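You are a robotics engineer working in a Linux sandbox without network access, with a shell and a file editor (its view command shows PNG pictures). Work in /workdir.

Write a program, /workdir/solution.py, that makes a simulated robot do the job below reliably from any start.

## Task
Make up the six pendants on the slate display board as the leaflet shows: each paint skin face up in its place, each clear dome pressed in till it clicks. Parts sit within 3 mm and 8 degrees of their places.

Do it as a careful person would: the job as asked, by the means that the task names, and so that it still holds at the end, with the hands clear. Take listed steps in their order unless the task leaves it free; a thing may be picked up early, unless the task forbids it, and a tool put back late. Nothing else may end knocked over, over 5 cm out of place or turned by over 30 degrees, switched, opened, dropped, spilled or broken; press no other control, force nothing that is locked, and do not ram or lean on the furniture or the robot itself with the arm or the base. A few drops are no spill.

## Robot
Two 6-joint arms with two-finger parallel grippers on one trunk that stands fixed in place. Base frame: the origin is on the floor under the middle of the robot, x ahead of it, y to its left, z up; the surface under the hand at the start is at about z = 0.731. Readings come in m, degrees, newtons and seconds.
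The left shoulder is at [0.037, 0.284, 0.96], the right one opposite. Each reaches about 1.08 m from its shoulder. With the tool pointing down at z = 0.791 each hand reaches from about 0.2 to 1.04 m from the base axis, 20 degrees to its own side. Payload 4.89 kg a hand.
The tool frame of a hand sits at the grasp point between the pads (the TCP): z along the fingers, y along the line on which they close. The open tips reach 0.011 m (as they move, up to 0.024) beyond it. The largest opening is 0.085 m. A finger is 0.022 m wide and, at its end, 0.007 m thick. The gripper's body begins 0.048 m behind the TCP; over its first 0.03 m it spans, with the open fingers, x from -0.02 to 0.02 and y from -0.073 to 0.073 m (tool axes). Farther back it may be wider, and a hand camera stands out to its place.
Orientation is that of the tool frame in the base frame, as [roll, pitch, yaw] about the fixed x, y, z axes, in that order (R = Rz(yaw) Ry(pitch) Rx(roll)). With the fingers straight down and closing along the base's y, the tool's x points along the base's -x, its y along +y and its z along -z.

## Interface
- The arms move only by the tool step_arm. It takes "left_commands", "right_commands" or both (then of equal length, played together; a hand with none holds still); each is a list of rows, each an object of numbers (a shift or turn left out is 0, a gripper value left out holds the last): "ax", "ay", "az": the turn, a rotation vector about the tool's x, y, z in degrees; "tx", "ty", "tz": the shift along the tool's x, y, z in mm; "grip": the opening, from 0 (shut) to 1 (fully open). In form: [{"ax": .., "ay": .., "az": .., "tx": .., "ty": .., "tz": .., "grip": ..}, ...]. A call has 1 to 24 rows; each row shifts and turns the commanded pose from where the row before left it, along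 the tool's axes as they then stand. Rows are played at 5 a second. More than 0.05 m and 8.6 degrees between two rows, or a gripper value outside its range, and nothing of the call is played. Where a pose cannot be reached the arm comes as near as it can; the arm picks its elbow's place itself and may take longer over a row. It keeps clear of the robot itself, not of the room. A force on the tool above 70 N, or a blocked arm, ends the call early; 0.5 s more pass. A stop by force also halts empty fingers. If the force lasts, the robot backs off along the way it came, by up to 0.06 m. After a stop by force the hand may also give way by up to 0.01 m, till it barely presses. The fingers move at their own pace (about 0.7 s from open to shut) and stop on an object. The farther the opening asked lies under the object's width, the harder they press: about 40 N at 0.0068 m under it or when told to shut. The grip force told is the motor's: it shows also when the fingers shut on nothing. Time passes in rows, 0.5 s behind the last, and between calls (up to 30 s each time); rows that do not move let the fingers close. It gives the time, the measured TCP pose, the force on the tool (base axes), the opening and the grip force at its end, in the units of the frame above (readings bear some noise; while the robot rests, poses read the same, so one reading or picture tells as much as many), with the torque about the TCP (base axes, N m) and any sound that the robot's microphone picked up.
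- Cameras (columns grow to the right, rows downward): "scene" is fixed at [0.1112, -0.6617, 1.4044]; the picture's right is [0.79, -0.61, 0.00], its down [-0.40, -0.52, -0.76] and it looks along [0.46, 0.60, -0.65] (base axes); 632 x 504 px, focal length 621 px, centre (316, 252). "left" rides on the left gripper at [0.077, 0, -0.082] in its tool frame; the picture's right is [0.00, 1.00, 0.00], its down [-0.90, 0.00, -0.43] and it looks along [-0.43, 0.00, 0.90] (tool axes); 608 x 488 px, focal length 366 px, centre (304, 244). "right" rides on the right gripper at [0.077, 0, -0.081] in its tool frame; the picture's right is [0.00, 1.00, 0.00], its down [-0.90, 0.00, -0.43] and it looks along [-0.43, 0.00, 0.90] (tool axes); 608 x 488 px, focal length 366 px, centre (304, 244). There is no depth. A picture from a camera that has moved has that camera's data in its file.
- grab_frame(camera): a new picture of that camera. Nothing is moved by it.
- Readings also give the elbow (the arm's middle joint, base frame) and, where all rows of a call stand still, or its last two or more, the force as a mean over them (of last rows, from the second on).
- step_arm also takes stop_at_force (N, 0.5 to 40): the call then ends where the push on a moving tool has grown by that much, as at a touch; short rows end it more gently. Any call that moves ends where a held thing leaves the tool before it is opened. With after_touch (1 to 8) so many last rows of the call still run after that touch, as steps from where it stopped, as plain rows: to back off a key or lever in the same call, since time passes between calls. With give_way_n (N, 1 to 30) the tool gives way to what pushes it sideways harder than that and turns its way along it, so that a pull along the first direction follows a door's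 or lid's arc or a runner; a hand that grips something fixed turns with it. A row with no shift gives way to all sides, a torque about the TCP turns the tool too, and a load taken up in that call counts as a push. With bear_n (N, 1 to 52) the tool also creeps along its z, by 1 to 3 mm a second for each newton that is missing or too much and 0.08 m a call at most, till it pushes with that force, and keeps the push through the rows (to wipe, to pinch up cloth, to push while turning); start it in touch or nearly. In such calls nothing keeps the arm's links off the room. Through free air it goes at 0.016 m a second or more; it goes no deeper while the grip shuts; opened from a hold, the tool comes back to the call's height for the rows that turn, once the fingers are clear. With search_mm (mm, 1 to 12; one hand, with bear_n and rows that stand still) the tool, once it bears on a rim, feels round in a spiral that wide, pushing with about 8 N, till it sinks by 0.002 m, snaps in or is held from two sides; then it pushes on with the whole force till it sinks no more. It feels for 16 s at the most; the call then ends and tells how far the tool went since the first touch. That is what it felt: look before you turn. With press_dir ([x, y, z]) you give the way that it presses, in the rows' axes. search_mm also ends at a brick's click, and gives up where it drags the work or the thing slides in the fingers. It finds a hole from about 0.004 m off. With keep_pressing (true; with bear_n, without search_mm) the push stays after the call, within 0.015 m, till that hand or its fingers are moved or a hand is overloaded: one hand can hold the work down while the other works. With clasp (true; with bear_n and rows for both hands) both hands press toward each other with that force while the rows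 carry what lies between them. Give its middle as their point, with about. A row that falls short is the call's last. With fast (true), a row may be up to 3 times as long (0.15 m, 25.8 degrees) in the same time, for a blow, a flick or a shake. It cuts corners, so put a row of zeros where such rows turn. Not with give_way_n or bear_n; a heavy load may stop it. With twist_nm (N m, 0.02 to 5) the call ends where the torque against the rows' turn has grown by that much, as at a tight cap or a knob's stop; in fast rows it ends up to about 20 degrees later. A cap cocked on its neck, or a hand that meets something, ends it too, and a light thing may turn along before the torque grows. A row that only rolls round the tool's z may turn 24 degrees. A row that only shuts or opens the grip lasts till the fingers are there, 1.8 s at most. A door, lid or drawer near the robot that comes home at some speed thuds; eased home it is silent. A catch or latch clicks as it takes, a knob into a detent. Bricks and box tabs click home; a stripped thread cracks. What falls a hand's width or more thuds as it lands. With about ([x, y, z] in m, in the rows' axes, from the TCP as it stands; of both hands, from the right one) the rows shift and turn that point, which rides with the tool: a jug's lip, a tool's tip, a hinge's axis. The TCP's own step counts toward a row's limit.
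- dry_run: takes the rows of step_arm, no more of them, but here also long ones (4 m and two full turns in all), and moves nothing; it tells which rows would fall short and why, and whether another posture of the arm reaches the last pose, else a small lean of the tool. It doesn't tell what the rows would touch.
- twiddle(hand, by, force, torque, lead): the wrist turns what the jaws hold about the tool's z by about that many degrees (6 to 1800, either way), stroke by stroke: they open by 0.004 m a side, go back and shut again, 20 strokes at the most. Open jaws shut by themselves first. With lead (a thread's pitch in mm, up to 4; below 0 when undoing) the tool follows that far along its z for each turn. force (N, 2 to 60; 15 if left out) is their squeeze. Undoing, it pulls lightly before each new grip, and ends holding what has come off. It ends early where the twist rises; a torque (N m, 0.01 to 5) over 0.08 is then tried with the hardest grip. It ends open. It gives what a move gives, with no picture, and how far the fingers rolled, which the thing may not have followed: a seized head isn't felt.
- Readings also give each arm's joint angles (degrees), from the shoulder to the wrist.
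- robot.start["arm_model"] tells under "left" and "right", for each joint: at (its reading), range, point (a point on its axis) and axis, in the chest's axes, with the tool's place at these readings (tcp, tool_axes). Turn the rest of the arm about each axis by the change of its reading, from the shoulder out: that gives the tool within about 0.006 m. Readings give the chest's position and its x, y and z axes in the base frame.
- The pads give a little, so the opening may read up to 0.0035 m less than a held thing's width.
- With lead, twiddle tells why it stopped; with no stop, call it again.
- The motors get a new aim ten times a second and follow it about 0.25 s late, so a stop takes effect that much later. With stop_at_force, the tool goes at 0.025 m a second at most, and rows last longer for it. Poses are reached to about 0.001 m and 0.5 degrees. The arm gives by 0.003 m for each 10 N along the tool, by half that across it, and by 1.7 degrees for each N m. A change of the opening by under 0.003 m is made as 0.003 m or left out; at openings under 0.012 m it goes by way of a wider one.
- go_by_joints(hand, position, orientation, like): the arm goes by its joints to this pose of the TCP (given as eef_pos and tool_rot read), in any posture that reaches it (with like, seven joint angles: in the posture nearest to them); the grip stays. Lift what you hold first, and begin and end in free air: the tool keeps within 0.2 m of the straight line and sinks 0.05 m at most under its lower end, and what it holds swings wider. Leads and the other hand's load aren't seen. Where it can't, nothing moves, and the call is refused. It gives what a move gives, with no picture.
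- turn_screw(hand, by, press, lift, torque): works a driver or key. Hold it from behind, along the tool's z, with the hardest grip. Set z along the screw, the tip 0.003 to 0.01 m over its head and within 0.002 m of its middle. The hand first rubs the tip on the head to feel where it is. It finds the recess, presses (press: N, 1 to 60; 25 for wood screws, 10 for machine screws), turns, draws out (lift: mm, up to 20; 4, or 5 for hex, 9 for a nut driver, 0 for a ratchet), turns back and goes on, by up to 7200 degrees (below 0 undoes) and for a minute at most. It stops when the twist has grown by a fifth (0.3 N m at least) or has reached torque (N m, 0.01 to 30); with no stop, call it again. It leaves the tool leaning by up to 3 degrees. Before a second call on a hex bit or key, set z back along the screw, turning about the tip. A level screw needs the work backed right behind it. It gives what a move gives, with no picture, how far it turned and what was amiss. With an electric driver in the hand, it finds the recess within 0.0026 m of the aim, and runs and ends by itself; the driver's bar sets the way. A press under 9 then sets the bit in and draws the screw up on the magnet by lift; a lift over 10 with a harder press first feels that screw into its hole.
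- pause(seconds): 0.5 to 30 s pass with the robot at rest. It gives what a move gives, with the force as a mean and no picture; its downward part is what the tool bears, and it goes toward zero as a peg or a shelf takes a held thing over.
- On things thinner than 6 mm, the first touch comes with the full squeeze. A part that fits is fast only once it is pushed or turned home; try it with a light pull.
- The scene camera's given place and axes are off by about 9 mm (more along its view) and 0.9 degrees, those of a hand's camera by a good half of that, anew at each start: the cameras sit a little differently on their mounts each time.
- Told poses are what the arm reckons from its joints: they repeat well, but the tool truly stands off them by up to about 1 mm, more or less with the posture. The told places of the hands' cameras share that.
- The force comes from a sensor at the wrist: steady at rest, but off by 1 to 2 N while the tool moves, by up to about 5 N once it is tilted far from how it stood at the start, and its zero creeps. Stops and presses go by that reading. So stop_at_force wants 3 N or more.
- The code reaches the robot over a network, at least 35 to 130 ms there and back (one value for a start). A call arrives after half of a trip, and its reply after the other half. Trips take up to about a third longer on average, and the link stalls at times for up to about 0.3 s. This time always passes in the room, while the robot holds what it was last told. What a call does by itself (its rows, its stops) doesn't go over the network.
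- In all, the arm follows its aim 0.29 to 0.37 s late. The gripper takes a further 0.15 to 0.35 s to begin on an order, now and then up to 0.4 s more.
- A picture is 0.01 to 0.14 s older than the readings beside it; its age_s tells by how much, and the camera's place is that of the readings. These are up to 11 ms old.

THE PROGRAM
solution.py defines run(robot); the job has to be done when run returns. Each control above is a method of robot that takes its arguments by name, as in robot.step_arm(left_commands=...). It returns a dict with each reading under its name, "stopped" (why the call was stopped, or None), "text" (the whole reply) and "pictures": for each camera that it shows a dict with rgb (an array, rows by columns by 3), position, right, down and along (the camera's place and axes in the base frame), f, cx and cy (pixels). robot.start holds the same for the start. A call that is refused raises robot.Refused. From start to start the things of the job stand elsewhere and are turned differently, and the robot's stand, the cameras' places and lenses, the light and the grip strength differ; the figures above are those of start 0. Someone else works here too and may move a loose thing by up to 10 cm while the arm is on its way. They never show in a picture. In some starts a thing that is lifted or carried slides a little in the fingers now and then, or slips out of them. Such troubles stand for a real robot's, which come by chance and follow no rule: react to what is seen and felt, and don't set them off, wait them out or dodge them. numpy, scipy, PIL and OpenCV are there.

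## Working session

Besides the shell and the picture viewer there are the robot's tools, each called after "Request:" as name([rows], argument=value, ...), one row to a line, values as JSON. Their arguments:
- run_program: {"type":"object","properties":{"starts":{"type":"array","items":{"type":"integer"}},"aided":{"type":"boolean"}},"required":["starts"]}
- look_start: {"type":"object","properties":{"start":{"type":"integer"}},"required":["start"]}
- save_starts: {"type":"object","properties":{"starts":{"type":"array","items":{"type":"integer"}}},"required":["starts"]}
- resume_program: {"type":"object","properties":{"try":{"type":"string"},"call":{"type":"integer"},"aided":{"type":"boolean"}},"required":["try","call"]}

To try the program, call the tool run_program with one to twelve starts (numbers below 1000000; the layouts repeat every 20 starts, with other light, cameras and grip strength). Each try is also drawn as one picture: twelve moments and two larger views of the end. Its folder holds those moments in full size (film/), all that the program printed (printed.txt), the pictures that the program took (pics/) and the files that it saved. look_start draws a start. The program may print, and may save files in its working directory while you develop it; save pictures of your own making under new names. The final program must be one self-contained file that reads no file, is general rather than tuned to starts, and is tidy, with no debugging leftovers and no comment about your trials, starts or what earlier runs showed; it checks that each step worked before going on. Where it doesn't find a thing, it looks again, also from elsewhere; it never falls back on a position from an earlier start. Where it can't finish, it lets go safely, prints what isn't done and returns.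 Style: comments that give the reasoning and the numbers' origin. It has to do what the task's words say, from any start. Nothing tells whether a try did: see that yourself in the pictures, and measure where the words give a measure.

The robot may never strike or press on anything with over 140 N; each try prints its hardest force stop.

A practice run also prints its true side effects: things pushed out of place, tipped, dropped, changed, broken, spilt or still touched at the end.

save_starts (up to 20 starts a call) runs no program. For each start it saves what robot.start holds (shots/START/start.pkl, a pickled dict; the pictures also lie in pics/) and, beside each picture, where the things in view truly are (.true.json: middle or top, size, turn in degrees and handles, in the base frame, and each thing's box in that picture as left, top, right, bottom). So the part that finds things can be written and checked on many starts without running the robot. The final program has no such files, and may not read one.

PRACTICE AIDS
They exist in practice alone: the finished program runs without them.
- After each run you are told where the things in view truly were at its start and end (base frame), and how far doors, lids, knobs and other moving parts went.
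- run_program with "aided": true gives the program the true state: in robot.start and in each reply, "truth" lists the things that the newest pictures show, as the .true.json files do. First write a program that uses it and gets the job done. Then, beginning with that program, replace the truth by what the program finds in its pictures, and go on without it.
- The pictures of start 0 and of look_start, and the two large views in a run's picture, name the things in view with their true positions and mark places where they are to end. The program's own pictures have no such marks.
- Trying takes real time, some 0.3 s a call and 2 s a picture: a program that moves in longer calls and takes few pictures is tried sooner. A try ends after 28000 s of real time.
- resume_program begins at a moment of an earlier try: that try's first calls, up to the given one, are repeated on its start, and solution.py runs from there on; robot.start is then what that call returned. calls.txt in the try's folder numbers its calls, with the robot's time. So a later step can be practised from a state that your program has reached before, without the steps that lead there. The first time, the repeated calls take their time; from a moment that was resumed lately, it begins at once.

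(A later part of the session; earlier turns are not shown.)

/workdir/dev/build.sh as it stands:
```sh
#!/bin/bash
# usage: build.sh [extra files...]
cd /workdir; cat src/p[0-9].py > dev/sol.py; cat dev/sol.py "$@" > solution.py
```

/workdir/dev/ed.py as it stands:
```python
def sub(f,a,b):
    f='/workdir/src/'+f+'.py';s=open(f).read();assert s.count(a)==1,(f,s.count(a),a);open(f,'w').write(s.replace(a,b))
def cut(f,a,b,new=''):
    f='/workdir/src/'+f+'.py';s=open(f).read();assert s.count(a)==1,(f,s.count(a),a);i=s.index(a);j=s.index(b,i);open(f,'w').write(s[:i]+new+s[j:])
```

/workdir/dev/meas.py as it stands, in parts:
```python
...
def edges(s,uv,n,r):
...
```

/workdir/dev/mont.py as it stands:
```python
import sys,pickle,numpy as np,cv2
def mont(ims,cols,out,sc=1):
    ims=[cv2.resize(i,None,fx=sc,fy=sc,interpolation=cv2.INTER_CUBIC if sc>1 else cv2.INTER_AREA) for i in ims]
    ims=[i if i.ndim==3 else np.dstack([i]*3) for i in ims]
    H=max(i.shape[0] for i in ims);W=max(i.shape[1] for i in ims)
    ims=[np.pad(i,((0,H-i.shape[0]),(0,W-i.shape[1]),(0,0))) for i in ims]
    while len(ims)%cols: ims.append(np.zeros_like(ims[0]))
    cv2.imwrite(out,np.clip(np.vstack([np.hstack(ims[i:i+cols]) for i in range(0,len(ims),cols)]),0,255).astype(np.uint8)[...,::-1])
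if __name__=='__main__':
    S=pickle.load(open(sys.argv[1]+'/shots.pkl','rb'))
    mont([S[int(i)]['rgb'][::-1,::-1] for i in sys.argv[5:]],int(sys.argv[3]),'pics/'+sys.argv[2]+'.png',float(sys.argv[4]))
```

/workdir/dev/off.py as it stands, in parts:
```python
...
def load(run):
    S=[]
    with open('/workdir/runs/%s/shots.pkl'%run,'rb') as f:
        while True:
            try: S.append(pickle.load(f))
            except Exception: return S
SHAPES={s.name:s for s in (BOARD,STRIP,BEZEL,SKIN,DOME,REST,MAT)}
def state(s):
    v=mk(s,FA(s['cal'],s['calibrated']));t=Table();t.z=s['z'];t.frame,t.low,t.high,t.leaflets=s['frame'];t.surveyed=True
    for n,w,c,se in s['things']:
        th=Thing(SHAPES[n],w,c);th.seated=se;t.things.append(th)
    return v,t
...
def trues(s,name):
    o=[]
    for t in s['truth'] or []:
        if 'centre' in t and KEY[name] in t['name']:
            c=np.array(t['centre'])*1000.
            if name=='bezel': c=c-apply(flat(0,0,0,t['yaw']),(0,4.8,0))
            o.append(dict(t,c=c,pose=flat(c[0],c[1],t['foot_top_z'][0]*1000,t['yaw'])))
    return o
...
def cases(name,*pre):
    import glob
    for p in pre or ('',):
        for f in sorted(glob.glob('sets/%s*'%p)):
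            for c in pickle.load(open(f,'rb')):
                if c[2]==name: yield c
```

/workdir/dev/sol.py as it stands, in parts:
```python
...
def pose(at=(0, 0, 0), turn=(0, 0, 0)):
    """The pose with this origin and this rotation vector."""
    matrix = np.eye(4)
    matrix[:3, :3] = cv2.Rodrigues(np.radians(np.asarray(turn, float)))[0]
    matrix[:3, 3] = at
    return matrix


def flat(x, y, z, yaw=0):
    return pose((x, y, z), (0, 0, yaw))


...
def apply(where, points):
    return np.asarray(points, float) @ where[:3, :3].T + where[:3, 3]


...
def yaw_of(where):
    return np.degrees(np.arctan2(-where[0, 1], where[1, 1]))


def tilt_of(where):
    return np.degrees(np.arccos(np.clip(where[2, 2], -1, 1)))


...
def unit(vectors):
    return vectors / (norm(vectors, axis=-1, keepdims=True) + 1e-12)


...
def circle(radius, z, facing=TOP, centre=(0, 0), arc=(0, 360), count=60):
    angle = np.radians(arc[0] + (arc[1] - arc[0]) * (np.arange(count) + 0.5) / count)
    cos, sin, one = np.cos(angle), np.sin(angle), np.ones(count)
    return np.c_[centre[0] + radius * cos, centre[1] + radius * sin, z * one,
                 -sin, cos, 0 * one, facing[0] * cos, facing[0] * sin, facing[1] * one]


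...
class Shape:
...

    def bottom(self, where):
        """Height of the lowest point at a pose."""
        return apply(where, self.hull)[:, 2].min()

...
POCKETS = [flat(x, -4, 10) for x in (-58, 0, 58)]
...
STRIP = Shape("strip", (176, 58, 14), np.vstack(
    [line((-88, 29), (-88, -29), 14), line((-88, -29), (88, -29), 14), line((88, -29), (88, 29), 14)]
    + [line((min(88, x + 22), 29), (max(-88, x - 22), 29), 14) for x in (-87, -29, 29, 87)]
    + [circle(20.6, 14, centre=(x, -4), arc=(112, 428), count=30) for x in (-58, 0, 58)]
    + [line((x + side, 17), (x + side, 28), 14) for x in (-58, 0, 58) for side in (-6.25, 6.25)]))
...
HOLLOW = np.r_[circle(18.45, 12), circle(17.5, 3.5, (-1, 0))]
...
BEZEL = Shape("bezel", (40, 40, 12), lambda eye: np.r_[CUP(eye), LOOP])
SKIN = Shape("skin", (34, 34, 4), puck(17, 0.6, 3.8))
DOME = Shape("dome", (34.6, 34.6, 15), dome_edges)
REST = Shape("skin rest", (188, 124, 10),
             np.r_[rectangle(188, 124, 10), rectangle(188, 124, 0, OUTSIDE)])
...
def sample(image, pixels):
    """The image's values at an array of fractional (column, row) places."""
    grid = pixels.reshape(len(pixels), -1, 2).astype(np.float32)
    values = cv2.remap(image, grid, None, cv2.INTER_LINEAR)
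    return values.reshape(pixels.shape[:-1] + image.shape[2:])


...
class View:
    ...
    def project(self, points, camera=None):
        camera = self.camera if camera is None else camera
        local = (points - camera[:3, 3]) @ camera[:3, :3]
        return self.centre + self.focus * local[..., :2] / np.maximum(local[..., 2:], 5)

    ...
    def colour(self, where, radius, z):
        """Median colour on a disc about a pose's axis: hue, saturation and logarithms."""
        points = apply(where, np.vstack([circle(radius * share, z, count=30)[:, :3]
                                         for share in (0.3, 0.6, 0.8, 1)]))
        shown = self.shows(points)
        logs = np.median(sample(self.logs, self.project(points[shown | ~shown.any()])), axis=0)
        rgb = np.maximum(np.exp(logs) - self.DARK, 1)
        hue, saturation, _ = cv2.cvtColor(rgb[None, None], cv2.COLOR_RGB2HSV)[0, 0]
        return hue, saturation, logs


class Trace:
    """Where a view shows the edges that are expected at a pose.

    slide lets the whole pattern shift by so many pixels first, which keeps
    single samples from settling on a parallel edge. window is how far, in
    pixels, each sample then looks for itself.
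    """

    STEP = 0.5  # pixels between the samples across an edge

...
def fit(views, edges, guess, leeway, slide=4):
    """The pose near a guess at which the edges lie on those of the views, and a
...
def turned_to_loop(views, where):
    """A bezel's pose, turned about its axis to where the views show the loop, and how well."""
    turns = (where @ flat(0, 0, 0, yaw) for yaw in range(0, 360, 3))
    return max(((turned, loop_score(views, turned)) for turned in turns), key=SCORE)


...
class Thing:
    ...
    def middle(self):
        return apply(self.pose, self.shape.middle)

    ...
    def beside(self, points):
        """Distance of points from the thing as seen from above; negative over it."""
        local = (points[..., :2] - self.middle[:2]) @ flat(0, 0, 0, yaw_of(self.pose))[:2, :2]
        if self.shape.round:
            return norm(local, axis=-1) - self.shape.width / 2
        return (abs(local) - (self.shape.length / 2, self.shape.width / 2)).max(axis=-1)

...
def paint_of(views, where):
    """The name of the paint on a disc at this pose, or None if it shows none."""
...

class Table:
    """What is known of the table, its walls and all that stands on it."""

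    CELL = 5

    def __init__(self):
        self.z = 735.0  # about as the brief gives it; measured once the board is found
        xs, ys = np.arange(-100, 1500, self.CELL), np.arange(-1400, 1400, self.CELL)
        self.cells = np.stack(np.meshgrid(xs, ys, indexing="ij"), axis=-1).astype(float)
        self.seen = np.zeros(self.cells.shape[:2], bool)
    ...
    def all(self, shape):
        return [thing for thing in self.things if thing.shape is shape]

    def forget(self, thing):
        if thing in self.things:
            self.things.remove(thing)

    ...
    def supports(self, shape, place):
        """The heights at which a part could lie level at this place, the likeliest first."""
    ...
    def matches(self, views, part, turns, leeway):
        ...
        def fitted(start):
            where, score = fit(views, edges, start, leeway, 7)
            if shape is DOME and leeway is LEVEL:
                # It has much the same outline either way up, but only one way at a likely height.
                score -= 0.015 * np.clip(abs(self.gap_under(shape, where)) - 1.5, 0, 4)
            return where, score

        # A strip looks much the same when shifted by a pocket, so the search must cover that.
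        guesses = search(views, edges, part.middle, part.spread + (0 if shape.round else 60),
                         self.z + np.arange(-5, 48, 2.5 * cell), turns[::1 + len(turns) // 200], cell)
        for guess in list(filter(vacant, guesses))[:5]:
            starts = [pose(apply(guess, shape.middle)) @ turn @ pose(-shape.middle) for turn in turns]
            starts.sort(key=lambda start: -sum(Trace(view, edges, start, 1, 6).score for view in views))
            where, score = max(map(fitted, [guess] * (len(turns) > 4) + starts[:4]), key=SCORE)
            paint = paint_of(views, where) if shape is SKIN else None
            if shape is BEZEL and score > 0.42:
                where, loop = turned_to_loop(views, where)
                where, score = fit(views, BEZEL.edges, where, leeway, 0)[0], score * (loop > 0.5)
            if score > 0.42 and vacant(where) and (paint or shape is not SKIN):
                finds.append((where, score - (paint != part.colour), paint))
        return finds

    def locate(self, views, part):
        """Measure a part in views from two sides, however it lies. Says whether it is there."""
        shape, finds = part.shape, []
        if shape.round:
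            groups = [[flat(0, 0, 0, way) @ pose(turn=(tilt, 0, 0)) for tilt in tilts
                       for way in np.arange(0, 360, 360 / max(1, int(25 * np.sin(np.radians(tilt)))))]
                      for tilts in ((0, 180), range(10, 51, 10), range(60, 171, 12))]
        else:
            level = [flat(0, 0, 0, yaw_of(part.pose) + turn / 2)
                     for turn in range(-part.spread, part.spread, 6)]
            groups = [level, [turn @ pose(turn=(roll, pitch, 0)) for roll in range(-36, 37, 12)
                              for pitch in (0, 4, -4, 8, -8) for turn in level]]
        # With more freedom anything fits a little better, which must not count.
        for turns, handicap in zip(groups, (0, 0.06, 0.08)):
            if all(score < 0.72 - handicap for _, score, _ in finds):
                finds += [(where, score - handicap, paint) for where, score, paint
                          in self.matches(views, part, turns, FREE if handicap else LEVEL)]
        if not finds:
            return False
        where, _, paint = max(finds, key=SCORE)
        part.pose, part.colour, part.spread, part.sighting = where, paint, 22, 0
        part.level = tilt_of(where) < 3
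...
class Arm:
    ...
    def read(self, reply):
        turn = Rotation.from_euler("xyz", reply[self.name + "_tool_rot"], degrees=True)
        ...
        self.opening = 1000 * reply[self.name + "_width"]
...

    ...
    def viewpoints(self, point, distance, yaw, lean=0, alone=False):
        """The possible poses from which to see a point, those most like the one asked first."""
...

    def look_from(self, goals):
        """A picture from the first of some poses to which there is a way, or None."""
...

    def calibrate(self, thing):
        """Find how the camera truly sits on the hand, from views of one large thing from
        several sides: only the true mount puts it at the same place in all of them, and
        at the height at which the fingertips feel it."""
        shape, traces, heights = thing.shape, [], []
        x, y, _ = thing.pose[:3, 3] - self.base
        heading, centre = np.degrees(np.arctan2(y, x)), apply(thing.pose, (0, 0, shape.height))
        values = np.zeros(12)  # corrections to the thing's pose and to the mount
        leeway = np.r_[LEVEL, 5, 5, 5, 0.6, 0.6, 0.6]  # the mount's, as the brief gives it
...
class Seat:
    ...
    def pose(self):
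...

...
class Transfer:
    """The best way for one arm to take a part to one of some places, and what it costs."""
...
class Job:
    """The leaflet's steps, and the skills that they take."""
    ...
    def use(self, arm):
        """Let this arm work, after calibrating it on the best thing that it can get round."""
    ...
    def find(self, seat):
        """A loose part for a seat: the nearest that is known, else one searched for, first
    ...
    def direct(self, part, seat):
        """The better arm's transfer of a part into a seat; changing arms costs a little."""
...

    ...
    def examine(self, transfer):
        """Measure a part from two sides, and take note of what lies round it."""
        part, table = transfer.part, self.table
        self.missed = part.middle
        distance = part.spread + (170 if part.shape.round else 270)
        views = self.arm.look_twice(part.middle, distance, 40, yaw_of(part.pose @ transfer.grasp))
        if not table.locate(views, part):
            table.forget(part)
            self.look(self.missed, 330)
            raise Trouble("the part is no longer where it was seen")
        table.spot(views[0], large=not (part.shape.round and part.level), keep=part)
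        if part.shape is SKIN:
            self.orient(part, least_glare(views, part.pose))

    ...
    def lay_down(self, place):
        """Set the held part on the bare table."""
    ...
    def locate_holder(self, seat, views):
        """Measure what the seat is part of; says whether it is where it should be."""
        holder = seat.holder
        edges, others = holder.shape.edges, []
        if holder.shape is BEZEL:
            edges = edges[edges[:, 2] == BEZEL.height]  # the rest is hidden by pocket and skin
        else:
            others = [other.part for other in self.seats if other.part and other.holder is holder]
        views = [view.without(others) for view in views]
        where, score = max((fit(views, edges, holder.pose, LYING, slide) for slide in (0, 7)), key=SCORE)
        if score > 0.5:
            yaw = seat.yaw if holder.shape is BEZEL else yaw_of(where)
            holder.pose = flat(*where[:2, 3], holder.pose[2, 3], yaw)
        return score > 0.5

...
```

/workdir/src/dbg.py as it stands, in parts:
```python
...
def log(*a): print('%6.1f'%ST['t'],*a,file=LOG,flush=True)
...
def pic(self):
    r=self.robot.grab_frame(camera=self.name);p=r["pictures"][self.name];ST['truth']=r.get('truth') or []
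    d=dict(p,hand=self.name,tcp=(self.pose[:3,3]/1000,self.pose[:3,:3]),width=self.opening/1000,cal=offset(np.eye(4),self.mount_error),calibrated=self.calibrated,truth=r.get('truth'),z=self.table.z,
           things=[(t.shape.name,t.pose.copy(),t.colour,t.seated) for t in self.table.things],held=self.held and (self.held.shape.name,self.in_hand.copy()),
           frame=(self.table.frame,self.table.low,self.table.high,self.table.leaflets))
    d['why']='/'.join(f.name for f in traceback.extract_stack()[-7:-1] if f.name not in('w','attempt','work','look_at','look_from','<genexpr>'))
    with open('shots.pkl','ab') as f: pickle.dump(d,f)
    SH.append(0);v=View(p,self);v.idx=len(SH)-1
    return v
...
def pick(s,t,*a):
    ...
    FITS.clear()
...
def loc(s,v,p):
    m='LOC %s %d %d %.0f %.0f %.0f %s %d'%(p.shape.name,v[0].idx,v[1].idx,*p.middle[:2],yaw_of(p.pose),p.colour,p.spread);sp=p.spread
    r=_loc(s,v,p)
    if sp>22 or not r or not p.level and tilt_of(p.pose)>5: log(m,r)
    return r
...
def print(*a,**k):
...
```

```bash
cd /workdir/dev; python - <<'E'
from ed import *
sub('p5','edges = edges[edges[:, 2] == BEZEL.height]  # the rest is hidden by pocket and skin','edges = BEZEL.outline  # the rest is hidden by pocket and skin')
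E
cd ..; dev/build.sh; cd dev; cat t48.py; grep -n "skin\|SKIN" ../runs/021_start207/log.txt | head -40; cat > t50.py <<'E'
from off import *
def feats(v,mid,R=12):
    g=v.logs.mean(2);k=cv2.getStructuringElement(cv2.MORPH_ELLIPSE,(7,7))
    c=v.project(mid);rad=R*v.focus/apply(inv(v.camera),mid)[2]
    pts=np.vstack([circle(r,0,count=int(8*r))[:,:3] for r in np.arange(1,R+.1,1)])+mid
    px=v.project(pts)
    top=sample(cv2.morphologyEx(g,cv2.MORPH_TOPHAT,k),px);bl=sample(cv2.morphologyEx(g,cv2.MORPH_BLACKHAT,k),px)
    dog=sample(cv2.GaussianBlur(v.logs,(0,0),1)-cv2.GaussianBlur(v.logs,(0,0),2.5),px)
    return np.percentile(top,97),np.percentile(bl,80),norm(dog.std(0)),v.grain
R=[]
for name in ('skin','dome','bezel'):
  for r,j,n,p,lv,a,b in cases(name):
    V=[state(a)[0],state(b)[0]];h=SHAPES[name].height/2;mid=np.r_[p[:2],p[2]+(h if p[4]<90 else -h)]
    R.append((name,r,j,p[4],lv,[feats(v,mid) for v in V]))
pickle.dump(R,open('t50.pkl','wb'))
S=[x for x in R if x[0]=='skin'];S.sort(key=lambda x:max(f[2] for f in x[5]))
for x in S[:22]+S[-3:]: print(x[:5],np.array(x[5]).ravel()*100)
print(len(S))
E
python t50.py
```

```text
from off import *
I=[];P={}
for r,j,n,p,lv,a,b in cases('skin','021','017','018_start205'):
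    v,tb=state(b);V=[state(a)[0],v];z=p[2]-(4 if p[4]>90 else 0)
    if 8<p[4]<172: continue
    w=flat(*p[:2],z);c=paint_of(V,w);k=(r,c);v=least_glare(V,w);pt=pattern_of(v,w)
    if k in P:
        f=lambda pt:[np.fft.irfft((q*P[k].conj()).sum(0),360).max()*180/12 for q in(pt,pt.conj())]
        print(r,j,c,np.array(f(pt)),np.array(f(pattern_of(V[v is V[0]],w))),[t['tilt'] for t in trues(b,'skin') if c and c in t['name']],end=' | ')
    else: P[k]=pt
    if r=='207' and j<80 or r=='116' and c=='green':
        for v in V:
            h=int(22*v.focus/norm(v.eye-w[:3,3]));im=cv2.resize(cv2.getRectSubPix(v.rgb,(2*h,2*h),tuple(v.project(w[:3,3]))),(160,160),interpolation=cv2.INTER_CUBIC);cv2.putText(im,'%s#%d'%(r,j),(2,12),0,.4,(255,255,255));I.append(im)
mont(I,8,'/workdir/pics/a.png',1)
5: 166.9 survey z 741.7 board(653,167) strip(513,554) strip(460,183) mat(529,-68) skin rest(715,-65) dome(501,-66) dome(550,-36) blue(683,-132) bezel(395,334) bezel(528,354) bezel(607,371) bezel(460,426) dome(541,50) bezel(707,356) pink(747,-67) green(686,-6) purple(685,-67) red(749,-6) bezel(760,505) dome(913,-135) yellow(745,-130) dome(720,-227) dome(530,-219)
37: 308.5 find === red skin try 0 #40 (749.1 -6.6 758.3 y-0.0 t0.2)
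46: 389.3 LOC skin 43 44 846 -30 113 red 54 True
55: 432.7 LOC skin 46 47 633 -244 120 red 112 True
87: 631.7 find === yellow skin try 0 #71 (744.1 -128.6 760.4 y0.0 t0.1)
96: 685.4 LOC skin 74 75 715 -309 74 yellow 54 True
105: 716.9 LOC skin 77 78 650 -334 -150 yellow 54 True
127: 842.5 find === green skin try 0 #87 (685.6 -3.6 760.7 y-0.0 t0.1)
136: 898.1 LOC skin 90 91 846 -36 -30 green 112 True
145: 946.8 LOC skin 93 94 919 -327 138 green 112 True
('skin', '116', 223, np.float64(0.0), True) [0.65 0.32 0.32 0.86 1.16 0.55 0.5  0.96]
('skin', '116', 226, np.float64(0.0), True) [0.63 0.31 0.31 0.85 1.33 0.73 0.57 0.98]
('skin', '116', 229, np.float64(0.0), True) [0.76 0.34 0.42 0.94 0.85 0.39 0.63 0.77]
('skin', '207', 75, np.float64(0.0), True) [2.49 1.42 0.88 1.12 2.42 1.39 1.01 1.2 ]
('skin', '207', 44, np.float64(180.0), True) [2.41 1.57 0.84 1.39 3.24 2.16 1.26 1.55]
('skin', '207', 47, np.float64(0.0), True) [1.66 0.7  1.   1.17 3.31 2.07 1.4  1.23]
('skin', '207', 121, np.float64(0.0), True) [4.89 2.25 4.08 0.9  6.11 1.92 4.68 1.04]
('skin', '109', 244, np.float64(0.0), True) [6.6  2.56 4.69 1.25 5.8  2.46 4.7  1.2 ]
('skin', '213', 121, np.float64(0.0), True) [5.97 2.47 4.47 0.91 6.08 2.11 4.7  0.91]
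('skin', '108', 188, np.float64(0.0), True) [6.85 3.   4.77 0.96 6.15 2.79 4.58 1.  ]
('skin', '108', 192, np.float64(0.0), True) [6.6  3.19 4.83 1.05 6.92 3.94 4.59 1.03]
('skin', '211', 133, np.float64(0.0), True) [6.17 2.44 4.93 0.91 5.12 2.06 3.59 0.92]
('skin', '207', 72, np.float64(0.0), True) [8.47 2.24 5.01 0.86 6.2  1.8  3.87 0.96]
('skin', '114', 144, np.float64(0.0), True) [9.63 2.79 5.11 0.61 6.91 1.93 4.   0.6 ]
('skin', '103', 184, np.float64(0.0), True) [4.82 2.01 3.62 1.05 7.23 2.64 5.26 1.22]
('skin', '204', 121, np.float64(0.0), True) [7.68 3.08 5.33 1.2  4.53 1.47 2.79 1.18]
('skin', '114', 284, np.float64(0.0), True) [7.44 2.93 4.83 0.75 7.08 3.37 5.34 0.66]
('skin', '119', 162, np.float64(0.0), True) [9.51 2.56 5.36 1.21 8.26 2.63 4.72 1.1 ]
('skin', '210', 95, np.float64(0.0), True) [10.29  3.37  5.47  1.33  9.72  3.24  5.23  1.36]
('skin', '205', 396, np.float64(0.0), True) [5.31 2.5  3.89 1.27 7.06 3.02 5.47 1.19]
('skin', '103', 109, np.float64(0.2), False) [8.26 2.68 5.4  0.96 9.65 2.7  5.52 1.2 ]
('skin', '119', 436, np.float64(19.4), False) [6.63 2.97 5.04 1.12 8.11 3.75 5.61 1.17]
('skin', '200', 131, np.float64(0.0), True) [11.55  3.83  4.42  0.87 48.16 16.7  17.6   1.05]
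('skin', '119', 410, np.float64(1.2), False) [24.71  5.81 10.5   1.1  35.73 18.87 17.83  1.14]
('skin', '118', 83, np.float64(0.0), True) [22.43  6.89  7.48  1.48 47.13 18.41 18.33  1.73]
216
```

```bash
cd /workdir/dev; python - <<'E'
from off import *
R=pickle.load(open('t50.pkl','rb'))
for n in('dome','bezel'):
  S=[x for x in R if x[0]==n];S.sort(key=lambda x:max(f[2] for f in x[5]))
  for x in S[:32 if n=='dome' else 6]: print(x[1:3],'%.0f'%x[3],x[4],np.array(x[5]).ravel()*100,'%.1f'%(100*max(f[0]-f[1] for f in x[5])))
  print(len(S))
S=[x for x in R if x[0]=='skin'];print(np.array(sorted(100*max(f[0]-f[1] for f in x[5]) for x in S)[:20]))
E
```

```text
('117', 497) 1 False [2.19 0.89 0.89 1.06 1.92 1.14 0.8  1.31] 1.3
('108', 217) 0 False [2.55 1.17 0.79 1.12 2.23 1.23 1.04 1.2 ] 1.4
('116', 359) 0 False [0.97 0.44 0.5  0.77 1.62 0.53 1.13 0.69] 1.1
('116', 379) 0 False [1.31 0.51 0.93 0.67 1.42 0.45 1.22 0.69] 1.0
('117', 481) 0 True [1.1  0.39 1.04 1.03 1.2  0.47 1.22 1.07] 0.7
('108', 227) 0 False [1.94 0.85 0.78 1.11 2.38 1.02 1.22 1.08] 1.4
('109', 304) 0 True [1.96 0.96 1.27 0.99 2.   1.16 0.89 1.1 ] 1.0
('109', 300) 0 True [2.43 1.03 1.29 0.96 2.46 1.23 1.12 1.01] 1.4
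('116', 310) 1 False [1.28 0.43 1.27 0.65 2.   0.6  1.29 0.63] 1.4
('114', 385) 0 False [2.51 0.3  1.25 0.56 1.63 0.39 1.3  0.5 ] 2.2
('116', 355) 1 False [1.56 0.56 1.31 0.67 2.16 0.58 1.   0.75] 1.6
('109', 295) 0 False [2.01 1.05 1.32 1.   2.7  1.3  1.23 1.17] 1.4
('116', 350) 1 False [1.9  0.56 1.34 0.63 2.01 0.61 1.09 0.67] 1.4
('116', 394) 0 False [1.1  0.4  0.84 0.68 1.28 0.56 1.34 0.7 ] 0.7
('116', 369) 1 False [1.13 0.44 1.24 0.71 1.45 0.39 1.34 0.65] 1.1
('114', 355) 0 False [2.01 0.32 1.23 0.54 1.42 0.42 1.35 0.53] 1.7
('116', 389) 17 False [1.34 0.47 1.21 0.7  1.33 0.64 1.37 0.74] 0.9
('116', 330) 1 False [1.49 0.51 1.39 0.64 2.02 0.53 0.89 0.68] 1.5
('114', 375) 0 False [2.39 0.39 1.21 0.54 1.63 0.47 1.4  0.51] 2.0
('116', 413) 0 False [1.2  0.47 1.36 0.71 1.78 0.56 1.4  0.69] 1.2
('114', 300) 0 False [1.24 0.39 0.69 0.64 1.94 0.4  1.4  0.67] 1.5
('114', 315) 0 False [2.3  0.34 1.4  0.55 1.7  0.48 1.42 0.53] 2.0
('114', 345) 0 False [2.4  0.34 1.37 0.6  1.34 0.54 1.43 0.58] 2.1
('114', 365) 1 False [2.19 0.35 1.3  0.56 1.46 0.41 1.43 0.52] 1.8
('114', 325) 0 False [2.33 0.3  1.29 0.55 1.66 0.53 1.43 0.53] 2.0
('114', 370) 1 False [2.46 0.48 1.31 0.6  1.63 0.49 1.44 0.51] 2.0
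('114', 340) 0 False [2.28 0.36 1.38 0.59 1.39 0.52 1.45 0.55] 1.9
('116', 384) 0 False [1.19 0.46 1.46 0.69 1.13 0.43 1.3  0.69] 0.7
('114', 360) 1 False [2.07 0.43 1.36 0.6  1.72 0.49 1.46 0.55] 1.6
('114', 399) 0 False [1.94 0.4  1.47 0.57 1.98 0.42 1.02 0.49] 1.6
('114', 390) 1 False [2.21 0.48 1.38 0.59 1.77 0.51 1.47 0.53] 1.7
('114', 305) 4 False [2.49 0.46 1.26 0.53 1.72 0.58 1.48 0.54] 2.0
219
('114', 109) 0 True [0.6  0.11 0.61 0.74 0.62 0.18 0.67 0.74] 0.5
('114', 80) 0 True [0.38 0.07 0.67 0.5  0.52 0.09 0.57 0.52] 0.4
('114', 105) 0 True [0.37 0.08 0.7  0.46 0.64 0.05 0.67 0.55] 0.6
('119', 116) 0 True [0.64 0.28 0.71 0.94 1.22 0.4  0.64 1.04] 0.8
('114', 87) 0 True [0.35 0.11 0.59 0.49 1.04 0.15 0.71 0.57] 0.9
('114', 73) 0 True [0.34 0.09 0.72 0.52 0.71 0.21 0.67 0.58] 0.5
187
[0.46 0.6  0.61 1.08 1.08 1.24 3.41 3.74 3.78 3.85 3.97 4.04 4.04 4.2  4.23 4.36 4.51 4.59 4.6  4.6 ]
```

```bash
cd /workdir/dev; python - <<'E'
from off import *
R=pickle.load(open('t50.pkl','rb'))
S=[x for x in R if x[0]=='dome'];S.sort(key=lambda x:max(f[2] for f in x[5]))
print(' '.join('%s#%d:%.1f/%.1f'%(*x[1:3],100*max(f[2] for f in x[5]),100*max(f[0]-f[1] for f in x[5])) for x in S[32:130]))
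E
```

```text
114#330:1.5/2.0 114#320:1.5/1.5 116#364:1.5/1.3 116#335:1.5/1.4 114#335:1.5/2.1 108#222:1.5/1.8 116#374:1.5/2.7 108#232:1.5/1.4 116#399:1.5/3.1 114#350:1.5/1.8 114#380:1.5/1.8 114#310:1.6/2.2 117#487:1.6/1.8 114#429:1.6/1.6 116#325:1.6/1.5 116#345:1.6/1.5 116#320:1.6/1.5 117#502:1.6/1.9 116#340:1.6/3.1 116#315:1.7/3.2 114#419:1.7/1.5 114#394:1.8/1.9 114#409:1.8/1.8 117#517:1.9/1.7 114#434:1.9/2.0 114#404:2.0/1.8 114#424:2.1/1.8 114#414:2.1/1.7 207#24:2.3/6.2 117#484:2.6/0.7 117#465:2.6/1.1 213#158:2.9/10.0 117#512:3.2/0.9 206#209:3.2/13.7 103#201:3.3/10.3 109#288:3.3/10.8 206#222:3.4/10.4 207#128:3.5/13.7 201#158:3.5/14.4 116#422:3.5/9.7 116#431:3.5/11.8 206#264:3.5/15.2 206#257:3.5/13.3 206#199:3.5/18.1 206#204:3.6/12.0 116#417:3.6/14.3 114#295:3.6/1.6 103#191:3.6/15.1 202#122:3.6/10.6 206#236:3.6/14.6 213#148:3.6/13.8 116#303:3.7/12.4 206#214:3.7/16.2 213#128:3.7/15.7 204#148:3.7/15.5 202#137:3.7/12.3 206#243:3.7/15.3 109#279:3.8/13.1 103#225:3.8/14.4 206#229:3.9/12.5 103#220:3.9/12.4 201#140:3.9/17.9 206#184:3.9/20.9 116#408:3.9/11.3 213#138:3.9/14.3 201#143:3.9/17.2 210#163:3.9/20.1 210#158:4.0/18.7 119#452:4.0/13.1 109#326:4.0/13.8 109#260:4.0/12.3 109#274:4.0/13.0 117#477:4.0/13.8 109#319:4.0/15.5 201#163:4.0/17.3 117#527:4.0/15.5 202#163:4.1/16.8 207#143:4.1/14.0 200#188:4.1/17.0 215#145:4.1/15.8 206#189:4.1/20.6 204#133:4.1/19.6 103#211:4.1/17.5 201#130:4.1/18.5 117#492:4.1/6.0 206#271:4.2/16.2 200#178:4.2/20.7 211#160:4.2/16.5 212#286:4.2/19.5 103#214:4.2/14.1 213#133:4.3/15.6 205#403:4.3/14.9 119#448:4.3/14.6 206#250:4.3/15.6 215#150:4.3/15.9 212#281:4.3/18.0 201#135:4.3/19.1 109#283:4.3/12.4
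```

```bash
cd /workdir/dev; cat > t51.py <<'E'
from off import *
R=[]
for r,j,n,p,lv,a,b in cases('bezel'):
    V=[state(a)[0],state(b)[0]]
    if 8<p[4]<172: continue
    w=flat(*p[:2],p[2]-12*(p[4]>90))
    R.append((r,j,p[4],max(Trace(v,HOLLOW[:60],w,.7,1).score for v in V),max(Trace(v,HOLLOW[60:],w,1,1).score for v in V),max(Trace(v,HOLLOW,w,.7,1).score for v in V),
      max(Trace(v,circle(12,3.5),w,.7,1).score for v in V)))
A=np.array([x[3:] for x in R]);print(np.percentile(A,[0,1,5,25,50,95,100],axis=0))
print([(x[:3],np.array(x[3:])) for x in sorted(R,key=lambda x:x[5])[:6]])
E
python t51.py; grep -n "bezel" ../runs/021_start207/log.txt | head -20
```

```text
[[0.64 0.65 0.63 0.09]
 [0.66 0.83 0.67 0.11]
 [0.81 0.92 0.81 0.14]
 [0.88 0.94 0.87 0.18]
 [0.91 0.96 0.9  0.22]
 [0.96 0.98 0.96 0.34]
 [0.98 0.99 0.97 0.45]]
[(('114', 122, np.float64(2.0)), array([0.77, 0.65, 0.63, 0.22])), (('206', 99, np.float64(6.5)), array([0.66, 0.81, 0.67, 0.28])), (('207', 36, np.float64(179.7)), array([0.64, 0.84, 0.67, 0.17])), (('211', 56, np.float64(5.1)), array([0.64, 0.93, 0.7 , 0.17])), (('202', 66, np.float64(0.0)), array([0.82, 0.87, 0.78, 0.2 ])), (('211', 84, np.float64(0.0)), array([0.8 , 0.9 , 0.79, 0.2 ]))]
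5: 166.9 survey z 741.7 board(653,167) strip(513,554) strip(460,183) mat(529,-68) skin rest(715,-65) dome(501,-66) dome(550,-36) blue(683,-132) bezel(395,334) bezel(528,354) bezel(607,371) bezel(460,426) dome(541,50) bezel(707,356) pink(747,-67) green(686,-6) purple(685,-67) red(749,-6) bezel(760,505) dome(913,-135) yellow(745,-130) dome(720,-227) dome(530,-219)
17: 220.4 find === bezel of the red pendant try 0 #30 (609.4 373.6 741.3 y-138.0 t0.3)
26: 267.9 LOC bezel 35 36 654 168 -81 None 22 True
35: 308.5 LOC bezel 38 39 621 400 -60 None 111 True
77: 556.4 find === bezel of the yellow pendant try 0 #56 (710.5 359.1 741.8 y-36.0 t0.2)
```

```bash
cd /workdir/dev; python - <<'E'
from ed import *
sub('p1','''    def bottom(self, where):''','''    def flipped(self, where):
        return where @ pose(self.middle, (0, 180, 0)) @ pose(-self.middle)

    def bottom(self, where):''')
sub('p2','''        return hue, saturation, logs

''','''        return hue, saturation, logs

    def streaks(self, where, z):
        """How far fine bright streaks stand out of the grain on a disc about a pose's axis."""
        disc = np.vstack([circle(radius, z, count=8 * radius)[:, :3] for radius in range(1, 13)])
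        kernel = cv2.getStructuringElement(cv2.MORPH_ELLIPSE, (7, 7))
        bright, dark = (sample(cv2.morphologyEx(self.logs.mean(axis=2), kind, kernel),
                               self.project(apply(where, disc)))
                        for kind in (cv2.MORPH_TOPHAT, cv2.MORPH_BLACKHAT))
        return np.percentile(bright, 97) - np.percentile(dark, 80)

''')
sub('p3','''class Table:
''','''def wrong_side(views, shape, where):
    """Whether views show the other side of a round part than this pose turns to them. Both
    have much the same outline, but a bezel's face is hollow, a skin's marbled, and a dome's glints."""
    facing = np.array([unit(view.eye - where[:3, 3]) @ where[:3, 2] for view in views])
    side = np.sign(max(facing, key=abs))
    views = list(itertools.compress(views, side * facing > 0.55))
    face = where if side > 0 else shape.flipped(where)
    if shape is BEZEL:
        shown = any(Trace(view, HOLLOW, face, 0.7, 1).score > 0.52 for view in views)
    else:  # the limits lie midway between what faces and backs measure
        limit = 0.023 if shape is SKIN else 0.047
        shown = any(view.streaks(face, shape.height / 2) > limit for view in views)
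    return bool(views) and shown != (side > 0)


class Table:
''')
sub('p3','''            paint = paint_of(views, where) if shape is SKIN else None
            if shape is BEZEL and score > 0.42:
                where, loop = turned_to_loop(views, where)
                where, score = fit(views, BEZEL.edges, where, leeway, 0)[0], score * (loop > 0.5)
''','''            if shape.round and wrong_side(views, shape, where):
                other = fitted(shape.flipped(where))
                where, score = other if other[1] > score - (0.1 if shape is DOME else 1) else (where, score)
            paint = paint_of(views, where) if shape is SKIN else None
            if shape is BEZEL and score > 0.42:
                where, loop = turned_to_loop(views, where)
                where, score = fit(views, BEZEL.edges, where, leeway, 0)[0], score * (loop > 0.5)
''')
sub('p3','''        for turns, handicap in zip(groups, (0, 0.06, 0.08)):''','''        for turns, handicap in zip(groups[:len(views)], (0, 0.06, 0.08)):''')
sub('p3','''"""Measure a part in views from two sides, however it lies. Says whether it is there."""''','''"""Measure a part in views from several sides; says whether it is there. Two views do
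        for one that lies level or askew. One that stands on edge takes three."""''')
sub('p4','''    def calibrate(self, thing):''','''    def look_across(self, point, distance, views):
        """A slanting picture of a point, from as far as may be off the plane of two others."""
        across = unit(np.cross(*(view.eye - point for view in views)))
        goals = self.viewpoints(point, distance, yaw_of(self.aim), 40)
        aside = abs(unit((goals @ self.mount)[:, :3, 3] - point) @ across)
        return self.look_from(goals[np.argsort(-np.minimum(aside, 0.65), kind="stable")])

    def calibrate(self, thing):''')
sub('p5','''        if not table.locate(views, part):
            table.forget(part)''','''        if not part.level and part.shape.round:
            views += filter(None, [self.arm.look_across(part.middle, distance, views)])
        if not table.locate(views, part):
            table.forget(part)''')
sub('dbg',"m='LOC %s %d %d %.0f","m='LOC%d '%len(v)+'%s %d %d %.0f")
E
cd ..; dev/build.sh; cd dev; cat > t52.py <<'E'
from off import *
import collections
for name in sys.argv[1:]:
  C=collections.Counter();last=None
  for r,j,n,p,lv,a,b in cases(name):
    if last is not None and norm(p[:2]-last)<3: continue
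    last=p[:2];v,tb=state(b);V=[state(a)[0],v];sh=SHAPES[name]
    q=min(tb.all(sh),key=lambda t:norm(t.middle[:2]-p[:2]));t0=time.time();ok=tb.locate(V,q)
    T=[t['tilt'] for t in trues(b,name) if norm(t['c'][:2]-p[:2])<15]
    good=ok and q.level and not q.overturned and lv;C[good]+=1
    if not good: print(name,r,j,'was t%.0f'%p[4],lv,'now',ok,'t%.0f'%tilt_of(q.pose),q.level,'true',T,'%.1fs'%(time.time()-t0),flush=True)
  print(name,C)
E
(timeout 570 python t52.py bezel skin > /tmp/a.txt 2>&1 &  timeout 570 python t52.py dome > /tmp/b.txt 2>&1; wait); cat /tmp/a.txt /tmp/b.txt
```

```text
bezel 108 82 was t18 False now True t0 False true [18] 0.5s
bezel 108 98 was t38 False now True t38 False true [37] 5.0s
bezel 108 123 was t34 False now False t0 True true [34] 5.2s
bezel 109 57 was t0 True now False t0 True true [0] 5.0s
bezel 109 93 was t0 True now False t0 True true [0] 4.6s
bezel 109 104 was t31 False now True t0 False true [31] 0.5s
bezel 114 91 was t0 True now False t0 True true [0] 5.1s
bezel 114 109 was t0 True now False t0 True true [0] 4.8s
bezel 114 122 was t2 False now True t18 False true [18] 3.6s
bezel 114 125 was t24 False now True t24 False true [24] 4.2s
bezel 116 171 was t33 False now True t0 False true [33] 0.4s
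bezel 119 77 was t0 True now False t0 True true [0] 4.7s
bezel 206 99 was t6 False now True t0 False true [0] 0.6s
bezel 211 56 was t5 False now True t0 True true [6] 0.4s
bezel 212 56 was t0 False now True t0 False true [0] 0.3s
bezel 207 36 was t180 False now True t0 True true [0] 0.4s
bezel Counter({True: 163, np.False_: 16})
skin 103 97 was t0 False now True t1 False true [0] 0.3s
skin 103 109 was t0 False now True t0 False true [0] 0.4s
skin 103 121 was t1 False now True t1 False true [0] 0.5s
skin 103 133 was t0 False now True t0 False true [0] 0.4s
skin 108 144 was t20 False now True t20 False true [19] 3.6s
skin 108 167 was t0 True now False t0 True true [0] 3.7s
skin 108 192 was t0 True now False t0 True true [0] 3.7s
skin 109 192 was t24 False now True t20 False true [25] 3.6s
skin 109 207 was t0 True now False t0 True true [0] 3.7s
skin 109 232 was t15 False now True t4 False true [15] 3.7s
skin 114 148 was t20 False now False t0 True true [20] 3.9s
skin 114 200 was t24 False now True t7 False true [24] 3.7s
skin 114 277 was t0 True now False t0 True true [0] 3.9s
skin 116 190 was t0 False now True t0 False true [0] 0.4s
skin 116 202 was t0 False now True t0 False true [0] 0.4s
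skin 116 206 was t18 False now True t0 True true [17] 0.4s
skin 116 211 was t0 False now True t0 False true [0] 0.5s
skin 116 223 was t0 True now True t180 True true [180] 0.4s
skin 116 236 was t0 False now True t0 False true [0] 0.3s
skin 116 266 was t0 False now True t0 False true [0] 0.3s
skin 116 271 was t0 False now True t0 False true [0] 0.4s
skin 116 275 was t0 True now False t0 True true [0] 3.9s
skin 116 282 was t0 False now True t1 False true [0] 0.3s
skin 116 286 was t0 False now True t0 False true [0] 0.5s
skin 116 291 was t0 False now True t1 False true [0] 0.5s
skin 117 423 was t0 False now False t0 True true [0] 4.1s
skin 119 150 was t23 False now False t0 True true [24] 3.7s
skin 119 171 was t23 False now True t23 False true [21] 3.8s
skin 119 195 was t49 False now False t0 True true [70] 4.0s
skin 119 410 was t1 False now False t0 True true [] 4.2s
skin 119 413 was t0 False now True t1 False true [0] 0.5s
skin 119 436 was t19 False now True t20 False true [18] 3.6s
skin 205 285 was t5 False now True t5 False true [0] 3.6s
skin 205 352 was t5 False now True t5 False true [0] 3.7s
skin 207 44 was t180 True now True t180 True true [180] 0.4s
skin 207 47 was t0 True now True t180 True true [] 0.4s
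skin 207 75 was t0 True now True t180 True true [] 0.4s
skin Counter({True: 133, np.False_: 37})
dome 103 206 was t10 False now True t10 False true [] 4.3s
dome 118 129 was t14 False now True t11 False true [] 4.1s
dome 108 199 was t21 False now True t21 False true [] 4.2s
dome 108 217 was t0 False now True t180 True true [] 4.0s
dome 108 222 was t0 False now True t180 True true [] 0.3s
dome 108 227 was t0 False now True t180 True true [] 0.6s
dome 108 232 was t0 True now True t180 True true [] 0.3s
dome 108 240 was t15 False now True t17 False true [] 4.0s
dome 108 263 was t0 True now False t0 True true [] 4.1s
dome 108 272 was t15 False now False t0 True true [] 3.7s
dome 109 255 was t0 False now True t179 False true [0] 3.8s
dome 109 269 was t1 False now True t15 False true [] 3.8s
dome 109 283 was t0 True now False t0 True true [] 3.9s
dome 109 295 was t0 False now True t180 True true [] 0.3s
dome 109 300 was t0 True now True t180 True true [] 0.3s
dome 109 304 was t0 True now True t180 True true [] 0.4s
dome 114 291 was t2 False now True t11 False true [] 4.1s
dome 114 295 was t1 False now False t0 True true [] 3.3s
dome 114 300 was t0 False now True t180 True true [] 0.3s
dome 114 305 was t4 False now True t180 True true [] 0.3s
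dome 114 310 was t1 False now True t180 True true [] 0.3s
dome 114 315 was t0 False now True t180 True true [] 0.3s
dome 114 320 was t0 False now True t180 True true [] 0.4s
dome 114 325 was t0 False now True t180 True true [] 0.3s
dome 114 330 was t1 False now True t1 False true [] 3.1s
dome 114 335 was t0 False now True t180 True true [] 0.4s
dome 114 340 was t0 False now True t180 True true [] 0.4s
dome 114 345 was t0 False now True t180 True true [] 0.3s
dome 114 350 was t1 False now True t180 True true [] 0.4s
dome 114 355 was t0 False now True t180 True true [] 0.3s
dome 114 360 was t1 False now True t180 True true [] 3.6s
dome 114 365 was t1 False now True t180 True true [] 0.3s
dome 114 370 was t1 False now True t180 True true [] 0.3s
dome 114 375 was t0 False now True t180 True true [] 0.4s
dome 114 380 was t0 False now True t180 True true [] 0.3s
dome 114 385 was t0 False now True t180 True true [] 0.4s
dome 114 390 was t1 False now True t180 True true [] 0.4s
dome 114 394 was t0 False now True t180 True true [] 0.4s
dome 114 399 was t0 False now True t180 True true [] 0.4s
dome 114 404 was t1 False now True t180 True true [] 0.3s
dome 114 409 was t1 False now True t180 True true [] 0.4s
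dome 114 414 was t0 False now True t180 True true [] 0.3s
dome 114 419 was t0 False now True t180 True true [] 0.5s
dome 114 424 was t0 False now True t180 True true [] 0.3s
dome 114 429 was t0 False now True t180 True true [] 0.4s
dome 114 434 was t0 False now True t180 True true [] 0.3s
dome 114 443 was t0 True now False t0 True true [0] 3.8s
dome 116 310 was t1 False now True t180 True true [] 0.4s
dome 116 315 was t1 False now True t180 True true [] 0.3s
dome 116 320 was t1 False now True t180 True true [] 0.5s
dome 116 325 was t1 False now True t180 True true [] 0.5s
dome 116 330 was t1 False now True t180 True true [180] 0.3s
dome 116 335 was t1 False now True t180 True true [180] 0.4s
dome 116 340 was t1 False now True t180 True true [180] 0.3s
dome 116 345 was t0 False now True t180 True true [180] 0.4s
dome 116 350 was t1 False now True t180 True true [180] 0.4s
dome 116 355 was t1 False now True t180 True true [180] 0.5s
dome 116 359 was t0 False now True t180 True true [] 0.5s
dome 116 364 was t0 False now True t180 True true [] 0.5s
dome 116 369 was t1 False now True t180 True true [] 0.4s
dome 116 374 was t1 False now True t180 True true [180] 0.5s
dome 116 379 was t0 False now True t180 True true [] 0.4s
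dome 116 384 was t0 False now True t180 True true [180] 0.4s
dome 116 389 was t17 False now True t180 True true [180] 0.5s
dome 116 394 was t0 False now True t180 True true [180] 0.3s
dome 116 399 was t1 False now True t180 True true [180] 0.5s
dome 116 404 was t1 False now True t1 False true [] 0.3s
dome 116 413 was t0 False now True t180 True true [] 0.6s
dome 116 417 was t0 True now False t0 True true [0] 3.0s
dome 116 426 was t30 False now True t29 False true [] 3.9s
dome 117 459 was t49 False now True t180 True true [] 4.0s
dome 117 462 was t1 False now True t0 True true [] 4.0s
dome 117 465 was t30 False now True t48 False true [] 3.6s
dome 117 468 was t18 False now True t18 False true [] 4.0s
dome 117 472 was t0 True now False t0 True true [] 3.3s
dome 117 481 was t0 True now True t180 True true [] 4.2s
dome 117 487 was t0 True now True t180 True true [] 0.5s
dome 117 492 was t1 False now True t9 False true [] 3.8s
dome 117 497 was t1 False now True t180 True true [] 0.4s
dome 117 502 was t0 True now True t180 True true [] 0.5s
dome 117 507 was t2 False now False t0 True true [] 3.6s
dome 117 512 was t0 False now True t180 True true [] 4.4s
dome 117 517 was t0 True now True t180 True true [] 0.3s
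dome 117 532 was t28 False now False t0 True true [] 4.0s
dome 119 452 was t0 True now False t0 True true [] 4.2s
dome 119 462 was t19 False now True t19 False true [] 3.9s
dome 119 476 was t0 True now False t0 True true [] 3.8s
dome 200 173 was t0 True now True t5 False true [] 4.1s
dome 201 130 was t9 False now True t0 True true [0] 0.4s
dome 201 140 was t1 False now True t1 False true [] 3.3s
dome 204 133 was t0 True now True t178 False true [] 0.3s
dome 206 194 was t18 False now True t18 False true [20] 3.7s
dome 206 199 was t0 True now True t180 True true [0] 0.4s
dome 212 266 was t0 True now True t180 True true [] 0.6s
dome 213 133 was t16 False now True t21 False true [] 4.3s
dome 213 138 was t0 True now True t180 True true [] 3.9s
dome 207 24 was t167 False now True t12 False true [] 3.9s
dome Counter({True: 112, np.False_: 97})
```

```bash
cd /workdir/dev; python - <<'E'
from ed import *
sub('p3','''                other = fitted(shape.flipped(where))
                where, score = other if other[1] > score - (0.1 if shape is DOME else 1) else (where, score)
''','''                other = fitted(shape.flipped(where))
                shaded = shape is DOME and tilt_of(where) < 90 and other[1] < score - 0.15
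                where, score = (where, score) if shaded else other
''')
s=open('t52.py').read()
s=s.replace("q=min(tb.all(sh),key=lambda t:norm(t.middle[:2]-p[:2]));","q=min([t for t in tb.all(sh) if not t.seated],key=lambda t:norm(t.middle[:2]-p[:2]));q.pose=flat(p[0]+5,p[1]-4,p[2]);")
s=s.replace("<3: continue","<6: continue")
open('t52.py','w').write(s)
E
cd ..; dev/build.sh; cd dev;(timeout 570 python t52.py bezel skin > /tmp/a.txt 2>&1 &  timeout 570 python t52.py dome > /tmp/b.txt 2>&1; wait); cat /tmp/a.txt /tmp/b.txt | grep -v "t180 True true \[\(180\)\?\] 0\.\|was t[01] False now True t[01] False true \[0\]"; grep "t180" /tmp/b.txt | cut -c1-12 | tr '\n' ' '
```

```text
bezel 108 82 was t18 False now True t18 False true [18] 4.6s
bezel 108 98 was t38 False now True t37 False true [37] 4.3s
bezel 108 123 was t34 False now True t34 False true [34] 4.2s
bezel 109 104 was t31 False now True t31 False true [31] 4.3s
bezel 114 122 was t2 False now True t18 False true [18] 4.2s
bezel 116 171 was t33 False now True t33 False true [33] 3.4s
bezel 206 99 was t6 False now True t0 False true [0] 0.4s
bezel 211 56 was t5 False now True t0 True true [6] 0.3s
bezel 207 36 was t180 False now True t0 True true [0] 0.3s
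bezel Counter({True: 166, np.False_: 10})
skin 108 144 was t20 False now True t20 False true [19] 3.4s
skin 109 192 was t24 False now True t20 False true [25] 3.4s
skin 109 232 was t15 False now True t15 False true [15] 3.3s
skin 114 148 was t20 False now True t20 False true [20] 3.5s
skin 114 200 was t24 False now True t21 False true [24] 3.3s
skin 116 206 was t18 False now True t12 False true [17] 3.3s
skin 119 150 was t23 False now True t23 False true [24] 3.6s
skin 119 171 was t23 False now True t23 False true [21] 3.5s
skin 119 195 was t49 False now True t53 False true [70] 3.5s
skin 119 410 was t1 False now True t0 False true [] 0.4s
skin 119 436 was t19 False now True t19 False true [18] 3.5s
skin 205 285 was t5 False now True t0 True true [0] 3.3s
skin 205 352 was t5 False now True t5 False true [0] 3.3s
skin Counter({True: 138, np.False_: 32})
dome 103 206 was t10 False now True t10 False true [] 3.9s
dome 118 129 was t14 False now True t16 False true [] 3.7s
dome 108 199 was t21 False now True t21 False true [] 3.7s
dome 108 227 was t0 False now True t180 True true [] 3.6s
dome 108 232 was t0 True now True t180 True true [] 3.0s
dome 108 240 was t15 False now True t16 False true [] 3.4s
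dome 108 272 was t15 False now True t15 False true [] 3.6s
dome 109 255 was t0 False now True t5 False true [0] 3.7s
dome 109 269 was t1 False now True t7 False true [] 3.4s
dome 114 291 was t2 False now True t13 False true [] 3.6s
dome 114 360 was t1 False now True t180 True true [] 2.9s
dome 116 404 was t1 False now True t1 False true [] 0.3s
dome 116 426 was t30 False now True t29 False true [] 3.5s
dome 117 459 was t49 False now True t7 False true [] 3.7s
dome 117 468 was t18 False now True t18 False true [] 3.8s
dome 117 481 was t0 True now True t180 True true [] 3.7s
dome 117 492 was t1 False now False t0 True true [] 3.5s
dome 117 507 was t2 False now False t0 True true [] 3.8s
dome 117 532 was t28 False now True t28 False true [] 3.7s
dome 119 462 was t19 False now True t19 False true [] 3.7s
dome 201 130 was t9 False now True t0 True true [0] 3.5s
dome 201 140 was t1 False now True t0 True true [] 3.3s
dome 201 158 was t0 True now True t8 False true [] 3.4s
dome 206 194 was t18 False now True t18 False true [20] 3.7s
dome 213 133 was t16 False now True t21 False true [] 3.5s
dome 207 24 was t167 False now True t12 False true [] 3.6s
dome Counter({True: 123, np.False_: 83})
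dome 108 217 dome 108 222 dome 108 227 dome 108 232 dome 109 295 dome 109 300 dome 109 304 dome 114 295 dome 114 300 dome 114 305 dome 114 310 dome 114 315 dome 114 320 dome 114 325 dome 114 330 dome 114 335 dome 114 340 dome 114 345 dome 114 350 dome 114 355 dome 114 360 dome 114 365 dome 114 370 dome 114 375 dome 114 380 dome 114 385 dome 114 390 dome 114 399 dome 114 404 dome 114 409 dome 114 414 dome 114 419 dome 114 424 dome 114 429 dome 114 434 dome 116 310 dome 116 315 dome 116 320 dome 116 325 dome 116 330 dome 116 335 dome 116 340 dome 116 345 dome 116 350 dome 116 355 dome 116 359 dome 116 364 dome 116 369 dome 116 374 dome 116 379 dome 116 384 dome 116 389 dome 116 394 dome 116 399 dome 116 413 dome 117 481 dome 117 487 dome 117 497 dome 117 502 dome 117 512 dome 117 517 
```

```bash
cd /workdir; cat > src/x_edge.py <<'E'

import random
_fill=Job.fill
def fill(self,seat):
    if not hasattr(self,'rnd'): self.rnd=random.Random(int(self.robot.start['pictures']['left']['rgb'].sum()))
    rnd=self.rnd;t=self.table
    if seat.tries>1 or rnd.random()>PROB[seat.shape]: return _fill(self,seat)
    part=self.part=self.find(seat);tr=self.direct(part,seat);self.use(tr.arm);self.examine(tr)
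    if not part.level or part.overturned: return
    true=part.pose;ang=rnd.choice(ANG[seat.shape]);m=part.shape.middle;best=None
    for _ in range(60):
        spot=apply(self.board.part.pose,(rnd.uniform(-190,190),rnd.uniform(-190,120),0))
        if any(th is not part and (th.beside(spot)<30 if th.shape.round else abs(th.beside(spot))<14) for th in t.things): continue
        if any(norm((s.pose@p)[:2,3]-spot[:2])<26 for s in t.all(STRIP) for p in POCKETS) and rnd.random()<.8: continue
        if any(th.beside(spot)<0 for th in t.all(REST)): continue
        spot[2]=t.supports(part.shape,spot)[0]
        part.pose=true@flat(0,0,0,rnd.uniform(0,360))@pose(m,(0,ang,0))@pose(-m)
        x=Transfer(self.arm,part,[flat(*spot,y) for y in rnd.sample(range(0,360,30),6)])
        if x.cost<np.inf and tilt_of(x.place)<(70 if ang>100 else 7): best=x;break
    if best is None: part.pose=true;log('NOINJECT');return
    log('INJECT',part.shape.name,ang,spot,'h %.0f'%(spot[2]-t.z))
    self.pick(best);self.lay_down(best.place)
    part.pose=flat(spot[0]+rnd.uniform(-45,45),spot[1]+rnd.uniform(-45,45),t.z+10);part.level,part.spread=False,80
Job.fill=fill
PROB={STRIP:0,BEZEL:.85,SKIN:.2,DOME:.5};ANG={BEZEL:(90,90,90,180),SKIN:(180,),DOME:(180,180,90)}
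E
dev/build.sh src/dbg.py src/x_edge.py; cat dev/lg.sh
```

```text
#!/bin/bash
# lg.sh run from to  (picture numbers)
awk -v a=$2 -v b=$3 '{if (match($0,/#[0-9]+/)) n=substr($0,RSTART+1,RLENGTH-1)+0; if (n>=a && n<=b) print}' /workdir/runs/$1/log.txt | cut -c1-${4:-165}
```

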